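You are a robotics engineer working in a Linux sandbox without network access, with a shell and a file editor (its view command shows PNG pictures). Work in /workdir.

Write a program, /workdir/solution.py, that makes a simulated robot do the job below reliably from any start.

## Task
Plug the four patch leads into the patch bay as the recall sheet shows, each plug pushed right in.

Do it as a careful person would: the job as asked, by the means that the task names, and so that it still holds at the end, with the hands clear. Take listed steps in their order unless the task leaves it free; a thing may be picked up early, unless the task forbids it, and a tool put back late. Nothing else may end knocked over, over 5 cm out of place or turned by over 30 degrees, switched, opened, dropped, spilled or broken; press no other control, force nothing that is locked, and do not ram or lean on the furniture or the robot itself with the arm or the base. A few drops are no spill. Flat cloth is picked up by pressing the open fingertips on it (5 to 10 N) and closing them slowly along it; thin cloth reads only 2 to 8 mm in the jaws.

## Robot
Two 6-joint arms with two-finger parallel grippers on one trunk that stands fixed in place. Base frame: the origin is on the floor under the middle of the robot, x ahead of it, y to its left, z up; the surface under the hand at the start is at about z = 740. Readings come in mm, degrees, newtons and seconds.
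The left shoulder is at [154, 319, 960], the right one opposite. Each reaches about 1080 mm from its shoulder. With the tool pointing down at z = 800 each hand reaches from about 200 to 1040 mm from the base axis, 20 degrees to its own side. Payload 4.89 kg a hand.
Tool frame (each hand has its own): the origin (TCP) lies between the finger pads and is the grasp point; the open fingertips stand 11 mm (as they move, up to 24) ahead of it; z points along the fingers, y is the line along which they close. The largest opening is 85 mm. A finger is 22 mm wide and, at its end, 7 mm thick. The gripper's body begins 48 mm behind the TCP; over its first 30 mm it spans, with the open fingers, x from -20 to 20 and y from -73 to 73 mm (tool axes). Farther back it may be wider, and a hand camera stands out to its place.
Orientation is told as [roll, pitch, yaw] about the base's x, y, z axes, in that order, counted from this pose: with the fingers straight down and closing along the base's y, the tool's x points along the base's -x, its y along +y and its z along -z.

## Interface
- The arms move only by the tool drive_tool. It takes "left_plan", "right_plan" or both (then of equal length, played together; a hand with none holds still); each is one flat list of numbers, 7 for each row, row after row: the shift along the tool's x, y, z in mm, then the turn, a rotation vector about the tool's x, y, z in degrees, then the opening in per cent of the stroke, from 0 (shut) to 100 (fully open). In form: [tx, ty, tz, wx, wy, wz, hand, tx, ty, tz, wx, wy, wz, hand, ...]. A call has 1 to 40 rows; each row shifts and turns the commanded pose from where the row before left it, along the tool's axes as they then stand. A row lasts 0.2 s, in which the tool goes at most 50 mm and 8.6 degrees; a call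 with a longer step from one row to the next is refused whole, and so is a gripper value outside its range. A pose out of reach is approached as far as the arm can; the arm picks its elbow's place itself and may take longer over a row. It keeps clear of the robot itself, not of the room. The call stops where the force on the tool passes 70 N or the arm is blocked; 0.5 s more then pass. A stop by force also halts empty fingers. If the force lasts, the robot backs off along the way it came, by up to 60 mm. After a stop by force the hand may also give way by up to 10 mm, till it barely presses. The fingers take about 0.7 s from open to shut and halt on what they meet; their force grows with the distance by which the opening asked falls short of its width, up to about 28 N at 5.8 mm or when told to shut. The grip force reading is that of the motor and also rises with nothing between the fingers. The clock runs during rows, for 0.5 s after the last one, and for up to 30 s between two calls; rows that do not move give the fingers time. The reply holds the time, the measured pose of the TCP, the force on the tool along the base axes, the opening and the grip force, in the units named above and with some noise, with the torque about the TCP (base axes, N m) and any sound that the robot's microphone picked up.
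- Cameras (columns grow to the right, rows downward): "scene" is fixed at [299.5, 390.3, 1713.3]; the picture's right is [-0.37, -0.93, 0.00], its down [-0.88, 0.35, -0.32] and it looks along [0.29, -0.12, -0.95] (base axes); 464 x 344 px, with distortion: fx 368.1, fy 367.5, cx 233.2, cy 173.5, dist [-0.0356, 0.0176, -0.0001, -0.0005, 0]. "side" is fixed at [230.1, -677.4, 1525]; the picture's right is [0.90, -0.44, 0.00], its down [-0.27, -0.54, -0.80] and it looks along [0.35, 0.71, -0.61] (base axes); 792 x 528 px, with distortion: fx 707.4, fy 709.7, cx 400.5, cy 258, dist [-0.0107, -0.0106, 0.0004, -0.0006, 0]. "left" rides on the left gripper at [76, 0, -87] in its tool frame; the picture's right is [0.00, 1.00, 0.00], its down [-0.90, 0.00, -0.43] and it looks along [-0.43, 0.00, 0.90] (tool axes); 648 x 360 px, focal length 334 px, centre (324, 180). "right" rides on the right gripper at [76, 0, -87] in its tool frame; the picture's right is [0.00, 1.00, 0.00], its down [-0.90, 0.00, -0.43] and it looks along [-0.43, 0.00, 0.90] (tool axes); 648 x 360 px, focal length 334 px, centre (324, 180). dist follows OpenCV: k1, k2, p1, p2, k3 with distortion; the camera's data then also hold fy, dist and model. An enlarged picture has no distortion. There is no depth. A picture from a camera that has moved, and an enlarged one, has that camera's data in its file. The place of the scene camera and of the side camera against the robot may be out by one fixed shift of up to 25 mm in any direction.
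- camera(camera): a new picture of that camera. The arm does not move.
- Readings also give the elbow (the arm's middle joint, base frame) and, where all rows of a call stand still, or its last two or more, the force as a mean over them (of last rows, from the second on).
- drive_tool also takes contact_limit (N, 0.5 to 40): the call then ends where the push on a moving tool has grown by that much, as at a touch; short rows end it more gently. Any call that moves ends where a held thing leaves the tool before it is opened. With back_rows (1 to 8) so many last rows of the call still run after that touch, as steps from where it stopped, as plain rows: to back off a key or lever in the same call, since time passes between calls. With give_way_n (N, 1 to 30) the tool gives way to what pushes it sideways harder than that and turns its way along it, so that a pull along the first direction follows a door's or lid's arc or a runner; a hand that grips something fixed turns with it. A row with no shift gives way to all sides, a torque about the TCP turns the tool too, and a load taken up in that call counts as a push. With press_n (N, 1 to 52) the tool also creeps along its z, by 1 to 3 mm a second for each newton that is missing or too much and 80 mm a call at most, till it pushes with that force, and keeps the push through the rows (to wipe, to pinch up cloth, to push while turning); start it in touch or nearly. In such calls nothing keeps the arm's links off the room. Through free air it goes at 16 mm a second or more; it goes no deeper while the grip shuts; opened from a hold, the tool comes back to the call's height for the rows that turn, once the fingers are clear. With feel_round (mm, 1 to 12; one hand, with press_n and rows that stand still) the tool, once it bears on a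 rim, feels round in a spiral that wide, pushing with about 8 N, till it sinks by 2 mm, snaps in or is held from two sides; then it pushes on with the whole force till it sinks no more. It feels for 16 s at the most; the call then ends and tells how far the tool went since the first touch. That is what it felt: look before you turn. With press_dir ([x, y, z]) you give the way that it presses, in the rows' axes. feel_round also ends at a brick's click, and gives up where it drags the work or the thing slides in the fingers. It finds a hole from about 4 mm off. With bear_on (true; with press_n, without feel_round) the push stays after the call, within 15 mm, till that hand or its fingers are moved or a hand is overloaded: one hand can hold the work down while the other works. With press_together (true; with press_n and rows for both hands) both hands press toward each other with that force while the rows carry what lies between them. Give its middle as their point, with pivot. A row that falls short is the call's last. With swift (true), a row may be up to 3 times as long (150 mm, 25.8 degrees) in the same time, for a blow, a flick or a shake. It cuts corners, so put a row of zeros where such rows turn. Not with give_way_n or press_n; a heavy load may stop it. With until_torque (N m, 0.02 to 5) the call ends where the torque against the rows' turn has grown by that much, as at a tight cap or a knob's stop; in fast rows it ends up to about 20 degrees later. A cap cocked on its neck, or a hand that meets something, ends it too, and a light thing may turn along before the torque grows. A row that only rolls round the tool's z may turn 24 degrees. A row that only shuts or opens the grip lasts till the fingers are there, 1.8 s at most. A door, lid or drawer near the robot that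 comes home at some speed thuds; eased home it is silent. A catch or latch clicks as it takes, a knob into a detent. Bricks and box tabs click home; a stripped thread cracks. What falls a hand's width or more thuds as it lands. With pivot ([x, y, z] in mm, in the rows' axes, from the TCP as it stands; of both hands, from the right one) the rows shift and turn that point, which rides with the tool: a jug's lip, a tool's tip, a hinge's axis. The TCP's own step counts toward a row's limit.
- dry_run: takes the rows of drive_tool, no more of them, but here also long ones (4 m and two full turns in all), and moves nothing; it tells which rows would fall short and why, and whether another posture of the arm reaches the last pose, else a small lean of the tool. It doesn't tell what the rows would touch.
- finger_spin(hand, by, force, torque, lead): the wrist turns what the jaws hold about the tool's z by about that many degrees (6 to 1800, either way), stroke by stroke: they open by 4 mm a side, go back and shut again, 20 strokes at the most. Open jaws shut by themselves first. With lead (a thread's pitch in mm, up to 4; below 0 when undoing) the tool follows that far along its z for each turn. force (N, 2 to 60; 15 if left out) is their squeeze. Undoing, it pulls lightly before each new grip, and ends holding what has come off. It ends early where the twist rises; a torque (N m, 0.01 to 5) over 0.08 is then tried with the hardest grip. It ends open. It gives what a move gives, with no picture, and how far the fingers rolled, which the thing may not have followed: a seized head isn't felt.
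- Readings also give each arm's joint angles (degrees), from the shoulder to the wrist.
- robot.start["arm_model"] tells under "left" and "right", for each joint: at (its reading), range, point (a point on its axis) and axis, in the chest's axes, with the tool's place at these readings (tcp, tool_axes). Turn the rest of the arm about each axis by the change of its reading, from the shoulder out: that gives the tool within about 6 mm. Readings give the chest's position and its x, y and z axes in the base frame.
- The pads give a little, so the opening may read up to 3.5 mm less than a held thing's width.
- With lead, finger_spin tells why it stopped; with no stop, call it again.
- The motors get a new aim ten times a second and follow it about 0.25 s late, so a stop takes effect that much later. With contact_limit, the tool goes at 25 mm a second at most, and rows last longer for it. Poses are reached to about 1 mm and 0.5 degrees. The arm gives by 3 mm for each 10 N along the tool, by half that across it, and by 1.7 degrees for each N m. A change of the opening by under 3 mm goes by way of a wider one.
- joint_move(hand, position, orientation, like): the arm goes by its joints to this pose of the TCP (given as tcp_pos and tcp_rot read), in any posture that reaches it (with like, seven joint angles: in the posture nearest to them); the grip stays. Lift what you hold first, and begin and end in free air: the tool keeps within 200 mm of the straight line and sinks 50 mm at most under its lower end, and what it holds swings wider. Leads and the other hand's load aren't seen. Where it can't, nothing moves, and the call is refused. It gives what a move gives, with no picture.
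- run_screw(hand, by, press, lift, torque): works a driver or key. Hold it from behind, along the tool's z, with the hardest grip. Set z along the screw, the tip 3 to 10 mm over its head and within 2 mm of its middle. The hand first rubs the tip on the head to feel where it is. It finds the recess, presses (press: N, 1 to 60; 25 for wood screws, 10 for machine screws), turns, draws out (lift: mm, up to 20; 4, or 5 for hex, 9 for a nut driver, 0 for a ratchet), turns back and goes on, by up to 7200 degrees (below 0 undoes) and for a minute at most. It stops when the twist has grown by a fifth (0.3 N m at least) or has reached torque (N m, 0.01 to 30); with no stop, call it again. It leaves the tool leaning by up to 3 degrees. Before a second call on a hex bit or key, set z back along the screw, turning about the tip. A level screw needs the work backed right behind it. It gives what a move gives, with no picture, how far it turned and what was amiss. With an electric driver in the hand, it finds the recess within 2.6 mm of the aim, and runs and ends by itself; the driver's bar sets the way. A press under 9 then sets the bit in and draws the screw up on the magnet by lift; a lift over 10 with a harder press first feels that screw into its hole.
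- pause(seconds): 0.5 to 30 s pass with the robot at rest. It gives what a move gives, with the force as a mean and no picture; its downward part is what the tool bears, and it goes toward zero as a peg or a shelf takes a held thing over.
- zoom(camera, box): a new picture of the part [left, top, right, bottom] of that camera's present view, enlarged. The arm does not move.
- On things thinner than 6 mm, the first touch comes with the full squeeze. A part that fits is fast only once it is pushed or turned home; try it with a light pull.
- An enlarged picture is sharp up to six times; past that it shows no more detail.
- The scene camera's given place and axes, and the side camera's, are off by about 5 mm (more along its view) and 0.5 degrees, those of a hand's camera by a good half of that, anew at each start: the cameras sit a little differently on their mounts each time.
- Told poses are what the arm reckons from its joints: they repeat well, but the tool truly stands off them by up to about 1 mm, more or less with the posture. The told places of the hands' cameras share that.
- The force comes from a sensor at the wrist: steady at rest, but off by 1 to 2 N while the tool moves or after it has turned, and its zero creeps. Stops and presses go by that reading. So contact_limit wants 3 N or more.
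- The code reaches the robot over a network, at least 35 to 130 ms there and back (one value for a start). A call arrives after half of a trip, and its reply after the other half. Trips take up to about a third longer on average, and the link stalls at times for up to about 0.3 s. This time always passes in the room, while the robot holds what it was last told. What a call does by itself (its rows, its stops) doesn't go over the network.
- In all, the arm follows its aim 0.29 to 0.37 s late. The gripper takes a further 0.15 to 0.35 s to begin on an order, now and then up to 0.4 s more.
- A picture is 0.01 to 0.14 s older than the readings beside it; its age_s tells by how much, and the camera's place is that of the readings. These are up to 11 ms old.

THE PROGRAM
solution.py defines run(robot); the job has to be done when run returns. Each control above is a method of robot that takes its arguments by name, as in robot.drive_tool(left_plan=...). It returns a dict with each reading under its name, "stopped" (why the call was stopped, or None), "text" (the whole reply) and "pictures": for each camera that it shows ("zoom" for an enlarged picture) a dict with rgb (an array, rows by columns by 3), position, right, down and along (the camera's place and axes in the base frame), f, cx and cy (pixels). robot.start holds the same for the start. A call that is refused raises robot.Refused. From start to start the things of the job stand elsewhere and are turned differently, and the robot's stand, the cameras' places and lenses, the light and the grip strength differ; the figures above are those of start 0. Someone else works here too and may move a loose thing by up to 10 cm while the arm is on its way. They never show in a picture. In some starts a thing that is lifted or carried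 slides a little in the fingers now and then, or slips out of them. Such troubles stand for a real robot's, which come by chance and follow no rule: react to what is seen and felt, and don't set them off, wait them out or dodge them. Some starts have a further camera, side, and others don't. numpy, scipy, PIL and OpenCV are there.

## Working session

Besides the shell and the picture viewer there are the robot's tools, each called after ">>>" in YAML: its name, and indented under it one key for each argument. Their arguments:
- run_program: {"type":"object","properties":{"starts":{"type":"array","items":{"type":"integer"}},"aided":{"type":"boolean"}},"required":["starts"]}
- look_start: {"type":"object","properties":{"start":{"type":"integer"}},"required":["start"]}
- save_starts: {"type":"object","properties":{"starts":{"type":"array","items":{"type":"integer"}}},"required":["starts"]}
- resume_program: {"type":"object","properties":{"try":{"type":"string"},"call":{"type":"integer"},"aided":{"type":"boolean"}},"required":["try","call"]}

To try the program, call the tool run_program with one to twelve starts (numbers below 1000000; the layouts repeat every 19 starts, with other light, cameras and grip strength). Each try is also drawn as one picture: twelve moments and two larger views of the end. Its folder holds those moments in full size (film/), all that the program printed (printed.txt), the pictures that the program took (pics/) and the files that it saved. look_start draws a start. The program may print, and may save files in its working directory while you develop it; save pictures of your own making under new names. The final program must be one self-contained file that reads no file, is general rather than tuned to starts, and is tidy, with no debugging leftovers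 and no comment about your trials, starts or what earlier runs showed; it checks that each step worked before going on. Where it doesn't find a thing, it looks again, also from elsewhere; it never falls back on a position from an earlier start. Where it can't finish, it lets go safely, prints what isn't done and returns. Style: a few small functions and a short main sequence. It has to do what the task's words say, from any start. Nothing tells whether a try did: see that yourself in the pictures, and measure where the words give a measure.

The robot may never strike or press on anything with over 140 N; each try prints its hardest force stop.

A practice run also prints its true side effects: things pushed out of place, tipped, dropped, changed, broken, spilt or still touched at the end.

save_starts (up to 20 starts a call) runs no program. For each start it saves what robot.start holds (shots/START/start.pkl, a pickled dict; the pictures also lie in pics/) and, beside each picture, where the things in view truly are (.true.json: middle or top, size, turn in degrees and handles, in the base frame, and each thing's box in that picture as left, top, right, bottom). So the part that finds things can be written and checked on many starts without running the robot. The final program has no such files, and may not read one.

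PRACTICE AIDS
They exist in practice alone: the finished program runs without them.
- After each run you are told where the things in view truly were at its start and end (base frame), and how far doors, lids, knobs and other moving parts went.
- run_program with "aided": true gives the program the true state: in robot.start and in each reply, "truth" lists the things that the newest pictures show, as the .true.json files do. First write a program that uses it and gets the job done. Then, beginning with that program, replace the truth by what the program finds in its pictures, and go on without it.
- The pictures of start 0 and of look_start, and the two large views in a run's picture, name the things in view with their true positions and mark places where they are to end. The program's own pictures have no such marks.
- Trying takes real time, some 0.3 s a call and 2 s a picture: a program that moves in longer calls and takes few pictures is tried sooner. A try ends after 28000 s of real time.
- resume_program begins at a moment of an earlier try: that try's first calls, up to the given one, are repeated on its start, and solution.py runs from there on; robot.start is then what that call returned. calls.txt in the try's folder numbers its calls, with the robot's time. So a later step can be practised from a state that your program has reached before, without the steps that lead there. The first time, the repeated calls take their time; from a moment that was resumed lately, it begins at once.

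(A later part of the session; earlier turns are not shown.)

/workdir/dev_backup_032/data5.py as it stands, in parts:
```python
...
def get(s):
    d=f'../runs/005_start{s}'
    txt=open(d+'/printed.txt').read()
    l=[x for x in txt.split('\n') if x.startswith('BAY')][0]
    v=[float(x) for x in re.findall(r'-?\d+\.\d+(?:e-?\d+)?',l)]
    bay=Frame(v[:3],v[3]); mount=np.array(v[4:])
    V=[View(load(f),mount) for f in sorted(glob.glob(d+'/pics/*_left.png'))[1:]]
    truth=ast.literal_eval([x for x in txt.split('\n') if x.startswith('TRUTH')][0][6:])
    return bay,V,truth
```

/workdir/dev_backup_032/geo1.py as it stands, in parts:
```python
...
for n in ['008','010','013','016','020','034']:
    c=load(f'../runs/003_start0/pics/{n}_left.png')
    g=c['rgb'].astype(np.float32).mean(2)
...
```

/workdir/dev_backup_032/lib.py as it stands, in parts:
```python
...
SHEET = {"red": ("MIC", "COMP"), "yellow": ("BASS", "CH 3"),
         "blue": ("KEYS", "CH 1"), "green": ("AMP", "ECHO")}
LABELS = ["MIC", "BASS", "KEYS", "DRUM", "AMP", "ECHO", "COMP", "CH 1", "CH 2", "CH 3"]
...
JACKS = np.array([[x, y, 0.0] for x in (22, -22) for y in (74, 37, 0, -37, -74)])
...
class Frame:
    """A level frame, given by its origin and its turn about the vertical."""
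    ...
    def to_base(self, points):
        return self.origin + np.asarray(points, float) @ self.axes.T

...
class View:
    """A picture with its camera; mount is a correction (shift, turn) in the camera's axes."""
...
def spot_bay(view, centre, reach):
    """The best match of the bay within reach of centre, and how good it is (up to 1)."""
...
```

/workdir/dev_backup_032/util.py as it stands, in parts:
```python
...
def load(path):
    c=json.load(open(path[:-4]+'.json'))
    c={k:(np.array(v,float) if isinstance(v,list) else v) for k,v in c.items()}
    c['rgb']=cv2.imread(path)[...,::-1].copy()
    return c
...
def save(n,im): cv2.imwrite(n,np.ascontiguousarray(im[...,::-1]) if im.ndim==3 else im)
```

View /workdir/runs/032_start200/film.png

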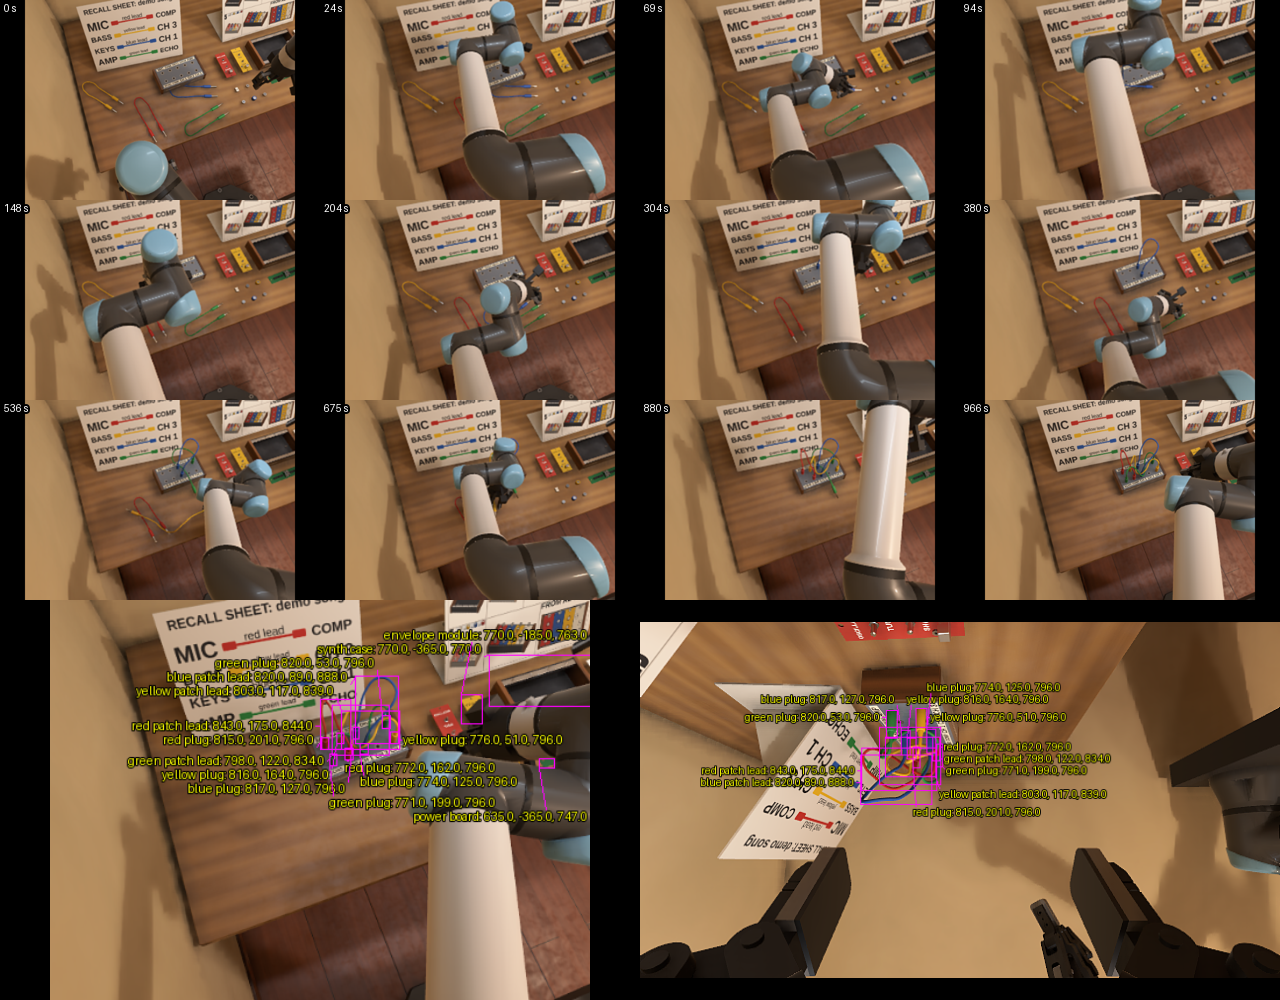

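```bash
cd /workdir/dev; cat > chk.py <<'E'
# true end places (typed from the run reports) against the jack pattern; bay shift against the first pictures
import sys,json,glob,itertools,numpy as np
from PIL import Image
from lib import *
import lib; lib.dbg=lambda *a:None
from ends import ENDS
def pic(p):
    j=json.load(open(p[:-4]+'.json')); j['rgb']=np.array(Image.open(p).convert('RGB')); return j
for run in sys.argv[1:]:
    n=int(run.split('start')[1]); E=np.array(ENDS[n],float).reshape(4,2,2)
    P=[];J=[]
    for c,e in zip(SHEET,E):
        e=sorted(e,key=lambda p:p[0],reverse=True) if c!='x' else e
        P+=list(e); J+=[JACKS[LABELS.index(j)][:2] for j in SHEET[c]]
    P,J=np.array(P),np.array(J)
    f=lambda x:(Frame([x[0],x[1],0],x[2]).to_base(np.c_[J,0*J[:,0]])[:,:2]-P).ravel()
    r=least_squares(f,[*P.mean(0),0])
    first=sorted(glob.glob('../runs/'+run+'/pics/*_left.png'))[1]
    b,s=spot_bay(View(pic(first)),r.x[:2],120)
    print(run,'worst plug off its jack %.1f mm'%np.linalg.norm(r.fun.reshape(-1,2),axis=1).max(),'bay shift %.0f mm %.0f deg (match %.2f)'%(np.linalg.norm(b.origin[:2]-r.x[:2]),r.x[2]-b.yaw,s))
E
cat > ends.py <<'E'
ENDS={ # red, yellow, blue, green
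200:[772,162,815,201,776,51,816,164,774,125,817,127,820,53,771,199],
201:[790,189,837,221,778,78,833,184,786,152,829,147,822,74,793,225],
202:[788,198,828,239,800,88,832,203,836,166,792,161,844,92,784,235],
203:[819,166,852,214,848,59,862,178,872,142,829,131,891,71,810,202],
204:[771,164,806,208,794,54,814,172,779,127,822,136,837,64,763,199],
205:[686,210,725,251,697,100,729,215,690,173,733,178,741,104,681,247],
206:[745,277,788,315,749,166,789,278,791,241,747,240,793,167,744,314],
207:[689,255,738,285,671,146,732,248,683,219,727,212,715,139,695,292],
208:[864,156,906,195,869,45,908,158,865,119,909,121,913,48,861,193],
209:[689,230,724,275,711,121,732,239,697,193,739,202,754,130,681,266],
210:[736,270,782,306,732,159,781,269,736,233,779,232,776,158,738,307],
211:[758,156,798,198,771,46,802,161,763,119,806,124,815,51,754,192],
}
E
cat ../runs/032_start200/pics/005_left.json | head -c 600; echo; python chk.py $(ls ../runs | grep ^032_)
python - <<'E'
from PIL import Image, ImageDraw
import glob
runs=sorted(glob.glob('/workdir/runs/032_*'))
M=Image.new('RGB',(4*400,3*300))
for k,r in enumerate(runs):
    im=Image.open(sorted(glob.glob(r+'/pics/*_left.png'))[-1]).convert('RGB').crop((124,30,524,330))
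    ImageDraw.Draw(im).text((4,4),r.split('_')[-1],fill='white'); M.paste(im,(k%4*400,k//4*300))
M.save('/workdir/dev/m.png')
E
```

```text
{"position": [631.9, 107.5, 1038.7], "right": [-0.0479, 0.9989, -0.0003], "down": [0.9011, 0.0433, 0.4315], "along": [0.4309, 0.0204, -0.9021], "f": 334.1, "cx": 324.0, "cy": 180.0, "age_s": 0.018}
032_start200 worst plug off its jack 0.6 mm bay shift 4 mm 2 deg (match 0.70)
032_start201 worst plug off its jack 0.7 mm bay shift 2 mm 0 deg (match 0.80)
032_start202 worst plug off its jack 0.5 mm bay shift 9 mm 0 deg (match 0.74)
032_start203 worst plug off its jack 0.6 mm bay shift 2 mm 0 deg (match 0.76)
032_start204 worst plug off its jack 1.0 mm bay shift 2 mm 0 deg (match 0.77)
032_start205 worst plug off its jack 0.7 mm bay shift 4 mm 0 deg (match 0.72)
032_start206 worst plug off its jack 0.5 mm bay shift 4 mm -1 deg (match 0.75)
032_start207 worst plug off its jack 0.6 mm bay shift 4 mm -0 deg (match 0.61)
032_start208 worst plug off its jack 0.7 mm bay shift 4 mm -0 deg (match 0.60)
032_start209 worst plug off its jack 0.9 mm bay shift 0 mm -0 deg (match 0.75)
032_start210 worst plug off its jack 0.9 mm bay shift 3 mm 1 deg (match 0.62)
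032_start211 worst plug off its jack 0.6 mm bay shift 2 mm 1 deg (match 0.77)
```

View /workdir/dev/m.png

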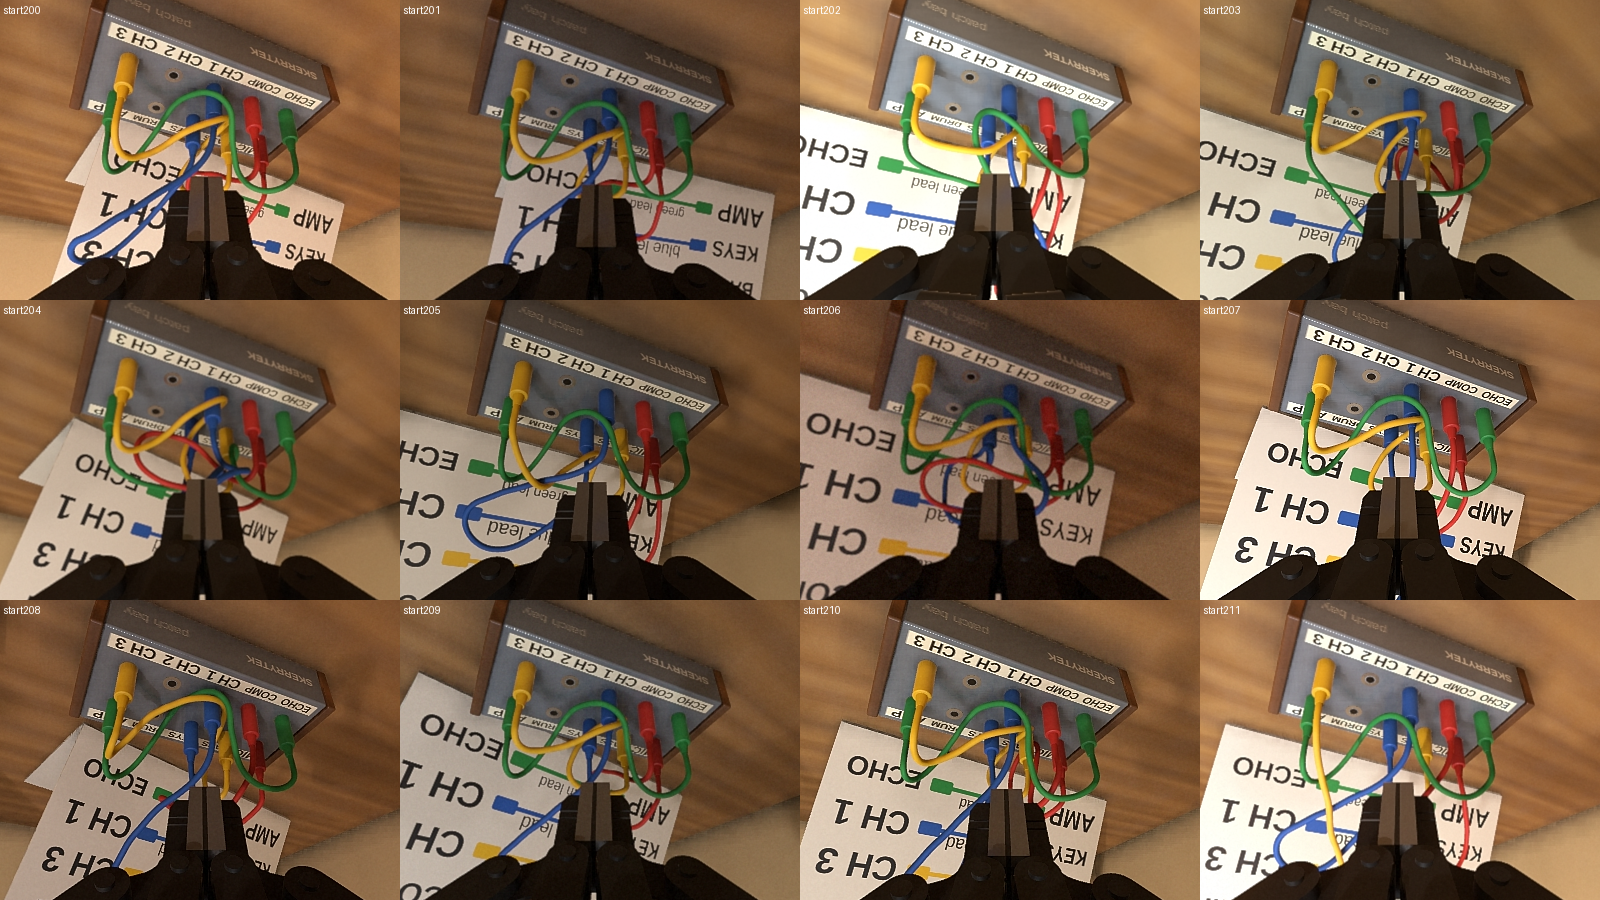

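>>> run_program:
  starts: [212,213,214,215,216,217,218,219,220,221,222,223]
  aided: false

```text
start 212: the program ran to its end; ended at 729 s after 269 calls; force stops 0; side effects: none; picture: runs/033_start212/film.png
truly, at the start (base frame, mm): red patch lead middle [841.0, 304.0, 744.0]; red plug middle [726.0, 308.0, 747.0], turned -130.0 degrees; red plug middle [737.0, 355.0, 747.0], turned -144.0 degrees; yellow patch lead middle [786.0, 416.0, 744.0]; yellow plug middle [671.0, 404.0, 747.0], turned -124.0 degrees; yellow plug middle [676.0, 452.0, 747.0], turned 99.0 degrees; blue patch lead middle [656.0, 216.0, 744.0]; blue plug middle [683.0, 104.0, 747.0], turned -139.0 degrees; blue plug middle [635.0, 103.0, 748.0], turned -116.0 degrees; green patch lead middle [615.0, 103.0, 744.0]; green plug middle [661.0, -5.0, 747.0], turned -39.0 degrees; green plug middle [614.0, 0.0, 747.0], turned -137.0 degrees; thumb nut middle [575.0, -100.0, 747.0], turned 90.0 degrees; knob middle [575.0, -155.0, 748.0], turned -90.0 degrees; slider cap middle [640.0, -100.0, 747.0], turned -90.0 degrees; thumb nut middle [640.0, -155.0, 747.0], turned 90.0 degrees
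truly, at the end (base frame, mm): red patch lead middle [815.0, 149.0, 849.0]; red plug middle [779.0, 167.0, 796.0], turned 103.0 degrees; red plug middle [825.0, 202.0, 796.0], turned -1.0 degrees; yellow patch lead middle [805.0, 120.0, 841.0]; yellow plug middle [773.0, 56.0, 796.0], turned -1.0 degrees; yellow plug middle [823.0, 165.0, 796.0], turned -39.0 degrees; blue patch lead middle [850.0, 138.0, 875.0]; blue plug middle [821.0, 128.0, 796.0], turned -4.0 degrees; blue plug middle [777.0, 130.0, 796.0], turned -28.0 degrees; green patch lead middle [822.0, 144.0, 857.0]; green plug middle [817.0, 54.0, 796.0], turned 1.0 degrees; green plug middle [780.0, 204.0, 796.0], turned -75.0 degrees; synth case middle [770.0, -365.0, 770.0], turned -90.0 degrees; knob middle [640.0, -210.0, 748.0], turned -90.0 degrees; envelope module middle [770.0, -185.0, 763.0], turned -90.0 degrees; power board middle [635.0, -365.0, 747.0], turned -88.0 degrees
All four leads are plugged in.

start 213: the program ran to its end; ended at 792 s after 297 calls; force stops 0; side effects: none; picture: runs/033_start213/film.png
truly, at the start (base frame, mm): red patch lead middle [784.0, 304.0, 744.0]; red plug middle [668.0, 301.0, 747.0], turned -127.0 degrees; red plug middle [677.0, 348.0, 747.0], turned -140.0 degrees; yellow patch lead middle [857.0, 428.0, 744.0]; yellow plug middle [743.0, 441.0, 747.0], turned -136.0 degrees; yellow plug middle [758.0, 487.0, 747.0], turned 86.0 degrees; blue patch lead middle [716.0, 130.0, 744.0]; blue plug middle [717.0, 15.0, 747.0], turned -157.0 degrees; blue plug middle [670.0, 25.0, 747.0], turned -46.0 degrees; green patch lead middle [609.0, 140.0, 744.0]; green plug middle [598.0, 25.0, 747.0], turned -65.0 degrees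; green plug middle [553.0, 39.0, 747.0], turned -65.0 degrees; thumb nut middle [575.0, -100.0, 747.0], turned 90.0 degrees; slider cap middle [640.0, -100.0, 747.0], turned -90.0 degrees; knob middle [575.0, -155.0, 748.0], turned -90.0 degrees; thumb nut middle [640.0, -155.0, 747.0], turned 90.0 degrees
truly, at the end (base frame, mm): red patch lead middle [867.0, 182.0, 884.0]; red plug middle [802.0, 191.0, 796.0], turned 28.0 degrees; red plug middle [851.0, 221.0, 796.0], turned -9.0 degrees; yellow patch lead middle [846.0, 113.0, 892.0]; yellow plug middle [787.0, 81.0, 796.0], turned -3.0 degrees; yellow plug middle [846.0, 185.0, 796.0], turned -42.0 degrees; blue patch lead middle [853.0, 114.0, 873.0]; blue plug middle [797.0, 154.0, 796.0], turned 35.0 degrees; blue plug middle [841.0, 148.0, 796.0], turned -5.0 degrees; green patch lead middle [823.0, 144.0, 841.0]; green plug middle [831.0, 75.0, 796.0], turned -10.0 degrees; green plug middle [807.0, 227.0, 796.0], turned -68.0 degrees; envelope module middle [770.0, -185.0, 763.0], turned -90.0 degrees; knob middle [640.0, -210.0, 748.0], turned -90.0 degrees; synth case middle [770.0, -365.0, 770.0], turned -90.0 degrees; thumb nut middle [640.0, -155.0, 747.0], turned 90.0 degrees
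All four leads are plugged in.

start 214: the program ran to its end; ended at 2119 s after 820 calls; force stops 0; side effects: none; picture: runs/033_start214/film.png
truly, at the start (base frame, mm): red patch lead middle [664.0, 267.0, 745.0]; red plug middle [551.0, 294.0, 747.0], turned -29.0 degrees; red plug middle [571.0, 332.0, 747.0], turned -1.0 degrees; yellow patch lead middle [813.0, 480.0, 744.0]; yellow plug middle [722.0, 408.0, 747.0], turned -91.0 degrees; yellow plug middle [701.0, 451.0, 747.0], turned 131.0 degrees; blue patch lead middle [625.0, 310.0, 744.0]; blue plug middle [637.0, 196.0, 747.0], turned 136.0 degrees; blue plug middle [588.0, 200.0, 748.0], turned -135.0 degrees; green patch lead middle [506.0, 124.0, 744.0]; green plug middle [570.0, 29.0, 747.0], turned -25.0 degrees; green plug middle [526.0, 11.0, 747.0], turned -26.0 degrees; thumb nut middle [525.0, -100.0, 747.0], turned 90.0 degrees; slider cap middle [590.0, -100.0, 747.0], turned -90.0 degrees; knob middle [525.0, -155.0, 748.0], turned -90.0 degrees; thumb nut middle [590.0, -155.0, 747.0], turned 90.0 degrees
truly, at the end (base frame, mm): red patch lead middle [734.0, 181.0, 869.0]; red plug middle [765.0, 241.0, 796.0], turned 100.0 degrees; red plug middle [719.0, 206.0, 796.0], turned -4.0 degrees; yellow patch lead middle [773.0, 133.0, 890.0]; yellow plug middle [714.0, 95.0, 796.0], turned -18.0 degrees; yellow plug middle [763.0, 204.0, 796.0], turned -42.0 degrees; blue patch lead middle [786.0, 150.0, 876.0]; blue plug middle [718.0, 169.0, 796.0], turned 7.0 degrees; blue plug middle [762.0, 167.0, 796.0], turned -6.0 degrees; green patch lead middle [764.0, 154.0, 866.0]; green plug middle [758.0, 93.0, 796.0], turned 2.0 degrees; green plug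 middle [721.0, 243.0, 796.0], turned -39.0 degrees; knob middle [590.0, -210.0, 748.0], turned -90.0 degrees; envelope module middle [720.0, -185.0, 763.0], turned -90.0 degrees; thumb nut middle [590.0, -155.0, 747.0], turned 90.0 degrees; thumb nut middle [525.0, -210.0, 747.0], turned 90.0 degrees
All four leads are plugged in.

start 215: the program ran to its end; ended at 1241 s after 443 calls; force stops 0; side effects: none; picture: runs/033_start215/film.png
truly, at the start (base frame, mm): red patch lead middle [704.0, 468.0, 745.0]; red plug middle [608.0, 401.0, 747.0], turned 114.0 degrees; red plug middle [594.0, 444.0, 747.0], turned 118.0 degrees; yellow patch lead middle [688.0, 524.0, 745.0]; yellow plug middle [579.0, 507.0, 747.0], turned -73.0 degrees; yellow plug middle [572.0, 544.0, 747.0], turned -92.0 degrees; blue patch lead middle [637.0, 286.0, 744.0]; blue plug middle [644.0, 172.0, 747.0], turned -153.0 degrees; blue plug middle [597.0, 179.0, 747.0], turned -42.0 degrees; green patch lead middle [565.0, 262.0, 744.0]; green plug middle [550.0, 148.0, 747.0], turned -67.0 degrees; green plug middle [505.0, 164.0, 747.0], turned -75.0 degrees; thumb nut middle [525.0, 0.0, 747.0], turned 90.0 degrees; knob middle [525.0, -55.0, 748.0], turned -90.0 degrees; slider cap middle [590.0, 0.0, 747.0], turned -90.0 degrees; thumb nut middle [590.0, -55.0, 747.0], turned 90.0 degrees
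truly, at the end (base frame, mm): red patch lead middle [755.0, 319.0, 893.0]; red plug middle [749.0, 294.0, 796.0], turned 114.0 degrees; red plug middle [802.0, 317.0, 796.0], turned -157.0 degrees; yellow patch lead middle [764.0, 250.0, 831.0]; yellow plug middle [716.0, 188.0, 796.0], turned 89.0 degrees; yellow plug middle [791.0, 281.0, 796.0], turned -42.0 degrees; blue patch lead middle [783.0, 214.0, 883.0]; blue plug middle [738.0, 259.0, 796.0], turned 32.0 degrees; blue plug middle [780.0, 246.0, 796.0], turned -27.0 degrees; green patch lead middle [757.0, 247.0, 837.0]; green plug middle [758.0, 175.0, 796.0], turned -7.0 degrees; green plug middle [759.0, 330.0, 796.0], turned -84.0 degrees; envelope module middle [720.0, -85.0, 763.0], turned -90.0 degrees; knob middle [590.0, -110.0, 748.0], turned -90.0 degrees; synth case middle [720.0, -265.0, 770.0], turned -90.0 degrees; thumb nut middle [590.0, -55.0, 747.0], turned 90.0 degrees
All four leads are plugged in.

start 216: the program ran to its end; ended at 1778 s after 789 calls; force stops 0; side effects: none; picture: runs/033_start216/film.png
truly, at the start (base frame, mm): red patch lead middle [794.0, 392.0, 745.0]; red plug middle [694.0, 335.0, 747.0], turned -35.0 degrees; red plug middle [678.0, 381.0, 747.0], turned -76.0 degrees; yellow patch lead middle [973.0, 524.0, 744.0]; yellow plug middle [877.0, 460.0, 747.0], turned -104.0 degrees; yellow plug middle [859.0, 505.0, 747.0], turned 130.0 degrees; blue patch lead middle [753.0, 336.0, 748.0]; blue plug middle [786.0, 229.0, 747.0], turned 24.0 degrees; blue plug middle [748.0, 228.0, 749.0], turned 9.0 degrees; green patch lead middle [658.0, 169.0, 744.0]; green plug middle [701.0, 62.0, 747.0], turned -38.0 degrees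; green plug middle [653.0, 54.0, 747.0], turned -38.0 degrees; thumb nut middle [675.0, -50.0, 747.0], turned 90.0 degrees; knob middle [675.0, -105.0, 748.0], turned -90.0 degrees; slider cap middle [740.0, -50.0, 747.0], turned -90.0 degrees; thumb nut middle [675.0, -160.0, 747.0], turned 90.0 degrees
truly, at the end (base frame, mm): red patch lead middle [858.0, 199.0, 828.0]; red plug middle [822.0, 237.0, 748.0], turned 1.0 degrees; red plug middle [820.0, 200.0, 761.0], turned -129.0 degrees; yellow patch lead middle [911.0, 209.0, 855.0]; yellow plug middle [884.0, 142.0, 796.0], turned 125.0 degrees; yellow plug middle [929.0, 253.0, 796.0], turned -29.0 degrees; blue patch lead middle [878.0, 235.0, 878.0]; blue plug middle [884.0, 216.0, 800.0], turned 9.0 degrees; blue plug middle [928.0, 215.0, 796.0], turned -168.0 degrees; green patch lead middle [931.0, 181.0, 819.0]; green plug middle [928.0, 141.0, 796.0], turned 0.0 degrees; green plug middle [804.0, 144.0, 762.0], turned -40.0 degrees; envelope module middle [870.0, -135.0, 763.0], turned -90.0 degrees; knob middle [740.0, -160.0, 748.0], turned -90.0 degrees; thumb nut middle [740.0, -105.0, 747.0], turned 90.0 degrees; synth case middle [870.0, -315.0, 770.0], turned -90.0 degrees
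Not done: no plug is home in MIC, COMP, ECHO

start 217: the program ran to its end; ended at 1170 s after 405 calls; force stops 0; side effects: none; picture: runs/033_start217/film.png
truly, at the start (base frame, mm): red patch lead middle [850.0, 426.0, 744.0]; red plug middle [754.0, 362.0, 747.0], turned -78.0 degrees; red plug middle [736.0, 407.0, 747.0], turned -112.0 degrees; yellow patch lead middle [924.0, 513.0, 744.0]; yellow plug middle [809.0, 519.0, 747.0], turned -140.0 degrees; yellow plug middle [821.0, 566.0, 747.0], turned 92.0 degrees; blue patch lead middle [767.0, 293.0, 744.0]; blue plug middle [781.0, 178.0, 747.0], turned -156.0 degrees; blue plug middle [733.0, 183.0, 747.0], turned 7.0 degrees; green patch lead middle [728.0, 149.0, 744.0]; green plug middle [735.0, 34.0, 747.0], turned -73.0 degrees; green plug middle [687.0, 41.0, 747.0], turned -52.0 degrees; thumb nut middle [675.0, -50.0, 747.0], turned 90.0 degrees; knob middle [675.0, -105.0, 748.0], turned -90.0 degrees; slider cap middle [740.0, -50.0, 747.0], turned -90.0 degrees; thumb nut middle [675.0, -160.0, 747.0], turned 90.0 degrees
truly, at the end (base frame, mm): red patch lead middle [963.0, 250.0, 848.0]; red plug middle [892.0, 243.0, 796.0], turned 91.0 degrees; red plug middle [934.0, 282.0, 796.0], turned -2.0 degrees; yellow patch lead middle [901.0, 180.0, 819.0]; yellow plug middle [936.0, 245.0, 796.0], turned 22.0 degrees; yellow plug middle [898.0, 132.0, 796.0], turned -61.0 degrees; blue patch lead middle [952.0, 186.0, 888.0]; blue plug middle [895.0, 206.0, 796.0], turned 53.0 degrees; blue plug middle [938.0, 208.0, 796.0], turned -2.0 degrees; green patch lead middle [918.0, 204.0, 835.0]; green plug middle [942.0, 134.0, 796.0], turned 5.0 degrees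; green plug middle [890.0, 280.0, 796.0], turned -46.0 degrees; envelope module middle [870.0, -135.0, 763.0], turned -90.0 degrees; knob middle [740.0, -160.0, 748.0], turned -90.0 degrees; synth case middle [870.0, -315.0, 770.0], turned -90.0 degrees; thumb nut middle [740.0, -105.0, 747.0], turned 90.0 degrees
All four leads are plugged in.

start 218: the program ran to its end; ended at 819 s after 296 calls; force stops 0; side effects: none; picture: runs/033_start218/film.png
truly, at the start (base frame, mm): red patch lead middle [840.0, 335.0, 744.0]; red plug middle [728.0, 309.0, 747.0], turned -110.0 degrees; red plug middle [727.0, 356.0, 747.0], turned -154.0 degrees; yellow patch lead middle [921.0, 447.0, 744.0]; yellow plug middle [807.0, 437.0, 747.0], turned -124.0 degrees; yellow plug middle [812.0, 484.0, 747.0], turned 98.0 degrees; blue patch lead middle [686.0, 254.0, 744.0]; blue plug middle [740.0, 152.0, 747.0], turned -95.0 degrees; blue plug middle [695.0, 139.0, 747.0], turned -160.0 degrees; green patch lead middle [673.0, 130.0, 744.0]; green plug middle [708.0, 18.0, 747.0], turned -22.0 degrees; green plug middle [661.0, 30.0, 747.0], turned -174.0 degrees; thumb nut middle [625.0, -100.0, 747.0], turned 90.0 degrees; knob middle [625.0, -155.0, 748.0], turned -90.0 degrees; slider cap middle [690.0, -100.0, 747.0], turned -90.0 degrees; thumb nut middle [690.0, -155.0, 747.0], turned 90.0 degrees
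truly, at the end (base frame, mm): red patch lead middle [864.0, 162.0, 844.0]; red plug middle [827.0, 177.0, 796.0], turned 89.0 degrees; red plug middle [866.0, 219.0, 796.0], turned 0.0 degrees; yellow patch lead middle [895.0, 114.0, 887.0]; yellow plug middle [841.0, 66.0, 796.0], turned 8.0 degrees; yellow plug middle [871.0, 182.0, 796.0], turned -27.0 degrees; blue patch lead middle [906.0, 160.0, 864.0]; blue plug middle [876.0, 145.0, 796.0], turned 7.0 degrees; blue plug middle [832.0, 140.0, 796.0], turned -19.0 degrees; green patch lead middle [874.0, 160.0, 855.0]; green plug middle [885.0, 72.0, 796.0], turned 5.0 degrees; green plug middle [822.0, 213.0, 796.0], turned -58.0 degrees; knob middle [690.0, -210.0, 748.0], turned -90.0 degrees; envelope module middle [820.0, -185.0, 763.0], turned -90.0 degrees; synth case middle [820.0, -365.0, 770.0], turned -90.0 degrees; power board middle [685.0, -365.0, 747.0], turned -88.0 degrees
All four leads are plugged in.

start 219: the program ran to its end; ended at 976 s after 352 calls; force stops 0; side effects: none; picture: runs/033_start219/film.png
truly, at the start (base frame, mm): red patch lead middle [688.0, 331.0, 744.0]; red plug middle [581.0, 288.0, 747.0], turned -106.0 degrees; red plug middle [572.0, 335.0, 747.0], turned -121.0 degrees; yellow patch lead middle [855.0, 516.0, 744.0]; yellow plug middle [778.0, 431.0, 747.0], turned -81.0 degrees; yellow plug middle [750.0, 469.0, 747.0], turned 141.0 degrees; blue patch lead middle [715.0, 127.0, 744.0]; blue plug middle [699.0, 13.0, 747.0], turned 165.0 degrees; blue plug middle [654.0, 29.0, 747.0], turned 169.0 degrees; green patch lead middle [550.0, 130.0, 744.0]; green plug middle [596.0, 24.0, 747.0], turned -36.0 degrees; green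 plug middle [549.0, 15.0, 747.0], turned -36.0 degrees; thumb nut middle [575.0, -100.0, 747.0], turned 90.0 degrees; slider cap middle [640.0, -100.0, 747.0], turned -90.0 degrees; knob middle [575.0, -155.0, 748.0], turned -90.0 degrees; thumb nut middle [640.0, -155.0, 747.0], turned 90.0 degrees
truly, at the end (base frame, mm): red patch lead middle [828.0, 162.0, 894.0]; red plug middle [772.0, 162.0, 796.0], turned -13.0 degrees; red plug middle [815.0, 201.0, 796.0], turned -14.0 degrees; yellow patch lead middle [801.0, 113.0, 846.0]; yellow plug middle [776.0, 51.0, 796.0], turned 58.0 degrees; yellow plug middle [816.0, 164.0, 796.0], turned -21.0 degrees; blue patch lead middle [827.0, 87.0, 879.0]; blue plug middle [774.0, 125.0, 796.0], turned -18.0 degrees; blue plug middle [818.0, 127.0, 796.0], turned -23.0 degrees; green patch lead middle [798.0, 121.0, 841.0]; green plug middle [820.0, 53.0, 796.0], turned 6.0 degrees; green plug middle [771.0, 200.0, 796.0], turned -52.0 degrees; synth case middle [770.0, -365.0, 770.0], turned -90.0 degrees; knob middle [640.0, -210.0, 748.0], turned -90.0 degrees; envelope module middle [770.0, -185.0, 763.0], turned -90.0 degrees; power board middle [635.0, -365.0, 747.0], turned -88.0 degrees
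All four leads are plugged in.

start 220: the program ran to its end; ended at 729 s after 268 calls; force stops 0; side effects: none; picture: runs/033_start220/film.png
truly, at the start (base frame, mm): red patch lead middle [881.0, 336.0, 744.0]; red plug middle [768.0, 327.0, 747.0], turned -106.0 degrees; red plug middle [773.0, 374.0, 747.0], turned 135.0 degrees; yellow patch lead middle [757.0, 413.0, 744.0]; yellow plug middle [643.0, 398.0, 747.0], turned -115.0 degrees; yellow plug middle [647.0, 446.0, 747.0], turned 98.0 degrees; blue patch lead middle [616.0, 129.0, 751.0]; blue plug middle [687.0, 40.0, 747.0], turned -151.0 degrees; blue plug middle [644.0, 18.0, 747.0], turned -149.0 degrees; green patch lead middle [613.0, 220.0, 744.0]; green plug middle [591.0, 107.0, 747.0], turned -60.0 degrees; green plug middle [547.0, 126.0, 747.0], turned -75.0 degrees; thumb nut middle [575.0, -100.0, 747.0], turned 90.0 degrees; slider cap middle [640.0, -100.0, 747.0], turned -90.0 degrees; knob middle [575.0, -155.0, 748.0], turned -90.0 degrees; thumb nut middle [640.0, -155.0, 747.0], turned 90.0 degrees
truly, at the end (base frame, mm): red patch lead middle [865.0, 197.0, 853.0]; red plug middle [790.0, 189.0, 796.0], turned 76.0 degrees; red plug middle [838.0, 221.0, 797.0], turned 2.0 degrees; yellow patch lead middle [815.0, 141.0, 838.0]; yellow plug middle [778.0, 78.0, 796.0], turned 39.0 degrees; yellow plug middle [834.0, 184.0, 796.0], turned -31.0 degrees; blue patch lead middle [836.0, 132.0, 894.0]; blue plug middle [786.0, 152.0, 796.0], turned 16.0 degrees; blue plug middle [830.0, 147.0, 796.0], turned -10.0 degrees; green patch lead middle [810.0, 145.0, 835.0]; green plug middle [822.0, 74.0, 796.0], turned -9.0 degrees; green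 plug middle [794.0, 226.0, 796.0], turned -70.0 degrees; envelope module middle [770.0, -185.0, 763.0], turned -90.0 degrees; knob middle [640.0, -210.0, 748.0], turned -90.0 degrees; synth case middle [770.0, -365.0, 770.0], turned -90.0 degrees; thumb nut middle [640.0, -155.0, 747.0], turned 90.0 degrees
All four leads are plugged in.

start 221: the program ran to its end; ended at 707 s after 267 calls; force stops 0; side effects: none; picture: runs/033_start221/film.png
truly, at the start (base frame, mm): red patch lead middle [715.0, 295.0, 744.0]; red plug middle [598.0, 297.0, 747.0], turned -117.0 degrees; red plug middle [615.0, 342.0, 747.0], turned 180.0 degrees; yellow patch lead middle [838.0, 428.0, 744.0]; yellow plug middle [723.0, 433.0, 747.0], turned -132.0 degrees; yellow plug middle [735.0, 480.0, 747.0], turned 90.0 degrees; blue patch lead middle [649.0, 195.0, 744.0]; blue plug middle [690.0, 87.0, 747.0], turned -92.0 degrees; blue plug middle [644.0, 80.0, 747.0], turned -166.0 degrees; green patch lead middle [623.0, 81.0, 744.0]; green plug middle [634.0, -34.0, 747.0], turned -39.0 degrees; green plug middle [593.0, -9.0, 747.0], turned 160.0 degrees; thumb nut middle [575.0, -100.0, 747.0], turned 90.0 degrees; slider cap middle [640.0, -100.0, 747.0], turned -90.0 degrees; knob middle [575.0, -155.0, 748.0], turned -90.0 degrees; thumb nut middle [640.0, -155.0, 747.0], turned 90.0 degrees
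truly, at the end (base frame, mm): red patch lead middle [863.0, 219.0, 868.0]; red plug middle [789.0, 198.0, 796.0], turned -17.0 degrees; red plug middle [828.0, 239.0, 796.0], turned -22.0 degrees; yellow patch lead middle [823.0, 161.0, 842.0]; yellow plug middle [800.0, 87.0, 796.0], turned 77.0 degrees; yellow plug middle [832.0, 203.0, 796.0], turned -21.0 degrees; blue patch lead middle [852.0, 190.0, 882.0]; blue plug middle [836.0, 166.0, 796.0], turned 7.0 degrees; blue plug middle [793.0, 161.0, 796.0], turned -10.0 degrees; green patch lead middle [813.0, 179.0, 850.0]; green plug middle [844.0, 92.0, 796.0], turned 7.0 degrees; green plug middle [784.0, 235.0, 796.0], turned -56.0 degrees; envelope module middle [770.0, -185.0, 763.0], turned -90.0 degrees; knob middle [640.0, -210.0, 748.0], turned -90.0 degrees; synth case middle [770.0, -365.0, 770.0], turned -90.0 degrees; thumb nut middle [640.0, -155.0, 747.0], turned 90.0 degrees
All four leads are plugged in.

start 222: the program ran to its end; ended at 1074 s after 369 calls; force stops 0; side effects: none; picture: runs/033_start222/film.png
truly, at the start (base frame, mm): red patch lead middle [908.0, 314.0, 744.0]; red plug middle [795.0, 289.0, 747.0], turned -115.0 degrees; red plug middle [795.0, 337.0, 747.0], turned -130.0 degrees; yellow patch lead middle [834.0, 513.0, 744.0]; yellow plug middle [728.0, 467.0, 747.0], turned -106.0 degrees; yellow plug middle [718.0, 514.0, 747.0], turned 116.0 degrees; blue patch lead middle [707.0, 180.0, 744.0]; blue plug middle [728.0, 67.0, 747.0], turned -129.0 degrees; blue plug middle [680.0, 68.0, 747.0], turned -176.0 degrees; green patch lead middle [653.0, 90.0, 744.0]; green plug middle [660.0, -28.0, 747.0], turned -23.0 degrees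; green plug middle [615.0, -13.0, 747.0], turned -59.0 degrees; thumb nut middle [625.0, -100.0, 747.0], turned 90.0 degrees; knob middle [625.0, -155.0, 748.0], turned -90.0 degrees; slider cap middle [690.0, -100.0, 747.0], turned -90.0 degrees; thumb nut middle [690.0, -155.0, 747.0], turned 90.0 degrees
truly, at the end (base frame, mm): red patch lead middle [859.0, 157.0, 855.0]; red plug middle [819.0, 166.0, 796.0], turned 92.0 degrees; red plug middle [852.0, 213.0, 796.0], turned 8.0 degrees; yellow patch lead middle [889.0, 117.0, 884.0]; yellow plug middle [862.0, 177.0, 796.0], turned -36.0 degrees; yellow plug middle [848.0, 59.0, 796.0], turned -12.0 degrees; blue patch lead middle [889.0, 122.0, 885.0]; blue plug middle [871.0, 141.0, 796.0], turned 13.0 degrees; blue plug middle [829.0, 130.0, 796.0], turned -2.0 degrees; green patch lead middle [857.0, 148.0, 861.0]; green plug middle [891.0, 70.0, 796.0], turned 14.0 degrees; green plug middle [809.0, 202.0, 796.0], turned -61.0 degrees; synth case middle [820.0, -365.0, 770.0], turned -90.0 degrees; envelope module middle [820.0, -185.0, 763.0], turned -90.0 degrees; oscillator module middle [820.0, -100.0, 763.0], turned -90.0 degrees; slider cap middle [690.0, -100.0, 747.0], turned -90.0 degrees
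All four leads are plugged in.

start 223: the program ran to its end; ended at 993 s after 355 calls; force stops 0; side effects: none; picture: runs/033_start223/film.png
truly, at the start (base frame, mm): red patch lead middle [794.0, 302.0, 744.0]; red plug middle [681.0, 275.0, 747.0], turned -114.0 degrees; red plug middle [680.0, 323.0, 747.0], turned -129.0 degrees; yellow patch lead middle [740.0, 487.0, 744.0]; yellow plug middle [661.0, 402.0, 747.0], turned -82.0 degrees; yellow plug middle [634.0, 441.0, 747.0], turned 140.0 degrees; blue patch lead middle [693.0, 223.0, 754.0]; blue plug middle [679.0, 165.0, 747.0], turned 149.0 degrees; blue plug middle [641.0, 194.0, 747.0], turned -83.0 degrees; green patch lead middle [638.0, 115.0, 744.0]; green plug middle [670.0, 5.0, 747.0], turned -25.0 degrees; green plug middle [625.0, 22.0, 747.0], turned 170.0 degrees; thumb nut middle [575.0, -100.0, 747.0], turned 90.0 degrees; knob middle [575.0, -155.0, 748.0], turned -90.0 degrees; slider cap middle [640.0, -100.0, 747.0], turned -90.0 degrees; thumb nut middle [640.0, -155.0, 747.0], turned 90.0 degrees
truly, at the end (base frame, mm): red patch lead middle [840.0, 170.0, 872.0]; red plug middle [771.0, 163.0, 796.0], turned 16.0 degrees; red plug middle [807.0, 208.0, 796.0], turned 13.0 degrees; yellow patch lead middle [799.0, 122.0, 834.0]; yellow plug middle [794.0, 54.0, 796.0], turned 81.0 degrees; yellow plug middle [814.0, 172.0, 796.0], turned -29.0 degrees; blue patch lead middle [791.0, 110.0, 856.0]; blue plug middle [779.0, 127.0, 796.0], turned 83.0 degrees; blue plug middle [822.0, 136.0, 796.0], turned 49.0 degrees; green patch lead middle [787.0, 125.0, 852.0]; green plug middle [837.0, 63.0, 796.0], turned 19.0 degrees; green plug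 middle [764.0, 199.0, 796.0], turned 160.0 degrees; synth case middle [770.0, -365.0, 770.0], turned -90.0 degrees; knob middle [640.0, -210.0, 748.0], turned -90.0 degrees; envelope module middle [770.0, -185.0, 763.0], turned -90.0 degrees; power board middle [635.0, -365.0, 747.0], turned -88.0 degrees
All four leads are plugged in.
```

```bash
cd /workdir/dev; cat >> ends.py <<'E'
ENDS.update({
212:[779,167,825,202,773,56,823,165,821,128,777,130,817,54,780,204],
213:[802,191,851,221,787,81,846,185,797,154,841,148,831,75,807,227],
214:[765,241,719,206,714,95,763,204,718,169,762,167,758,93,721,243],
215:[749,294,802,317,716,188,791,281,738,259,780,246,758,175,759,330],
217:[892,243,934,282,936,245,898,132,895,206,938,208,942,134,890,280],
218:[827,177,866,219,841,66,871,182,876,145,832,140,885,72,822,213],
219:[772,162,815,201,776,51,816,164,774,125,818,127,820,53,771,200],
220:[790,189,838,221,778,78,834,184,786,152,830,147,822,74,794,226],
221:[789,198,828,239,800,87,832,203,836,166,793,161,844,92,784,235],
222:[819,166,852,213,862,177,848,59,871,141,829,130,891,70,809,202],
223:[771,163,807,208,794,54,814,172,779,127,822,136,837,63,764,199],
})
E
python chk.py $(ls ../runs | grep ^033_ | grep -v 216); ls ../runs/033_start216/pics | grep png | wc -l; tail -3 ../runs/033_start216/calls.txt; cat resume.py
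```

```text
033_start212 worst plug off its jack 0.7 mm bay shift 2 mm 0 deg (match 0.64)
033_start213 worst plug off its jack 0.5 mm bay shift 2 mm 1 deg (match 0.77)
033_start214 worst plug off its jack 0.5 mm bay shift 2 mm 0 deg (match 0.73)
033_start215 worst plug off its jack 154.7 mm bay shift 4 mm -3 deg (match 0.78)
033_start217 worst plug off its jack 0.9 mm bay shift 4 mm 0 deg (match 0.76)
033_start218 worst plug off its jack 0.6 mm bay shift 2 mm 1 deg (match 0.76)
033_start219 worst plug off its jack 0.7 mm bay shift 0 mm -1 deg (match 0.74)
033_start220 worst plug off its jack 0.5 mm bay shift 2 mm -0 deg (match 0.77)
033_start221 worst plug off its jack 0.6 mm bay shift 2 mm 0 deg (match 0.80)
033_start222 worst plug off its jack 0.7 mm bay shift 4 mm 0 deg (match 0.73)
033_start223 worst plug off its jack 0.4 mm bay shift 4 mm -0 deg (match 0.75)
109
787 1762.7 s camera
788 1774.1 s drive_tool
789 1778.0 s drive_tool
# resume.py RUN survey_index [rounds]: writes ../solution.py that goes on from that survey; prints the call number
import sys,re,os
from surv import *
d,k=sys.argv[1],int(sys.argv[2]); rounds=int(sys.argv[3]) if len(sys.argv)>3 else 40
R,bay,white,S=surveys('../runs/'+d); L=open('../runs/'+d+'/log.txt').read().split('\n')
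i=[n for n,l in enumerate(L) if l.startswith('SURVEY')][k]; line=L[i]
first=L.index('   picture %d'%S[k][0]); j=max(n for n in range(first) if L[n].startswith('travel'))
t=float([l for l in L[:j] if l.startswith('   . ')][-1].split()[1])
calls=[l.split() for l in open('../runs/'+d+'/calls.txt')]
call=max(int(c[0]) for c in calls if float(c[1])<=t+0.06)
now=bay
for l in L[:i]:
    if l.startswith('BAY MOVED'):
        v=[float(x) for x in re.findall(r'-?\d+\.\d*',l.split('->')[1])]; now=Frame(v[:3],v[3])
lists=re.findall(r'\[.*?\]',line)
src=open('lib.py').read()
src=src.replace('bay = find_bay(robot, hand)', f'bay = Frame({bay.origin.tolist()}, {bay.yaw})')
src=src.replace('    room = Room(bay)\n    watcher', f'''    room = Room(bay)
    room.bay = Frame({now.origin.tolist()}, {now.yaw}); room.wall, room.kit = {line.split()[2]}, {line.split()[4]}; room.views = [1]
    room.seated = set({lists[0]}); room.filled = room.seated | set({lists[1]})
    hand.mount, hand.white = np.array({R[S[k][0]-1]['mount'].tolist()}), np.array({np.asarray(white).tolist()})
    dbg("calib", np.round([*room.home, {bay.yaw}, *hand.mount], 2))
    watcher''')
W=[r for r in R if r['file'].endswith('zoom.png')]
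if len(W)>1:
    src=src.replace('self.mount = second_mount(picture, bay)', f'self.mount = np.array({W[1]["mount"].tolist()})')
src=src.replace('for _ in range(50):\n        try', f'for _ in range({rounds}):\n        try')
open('../solution.py','w').write(src); print('call',call,'time',t,line[:120])
```

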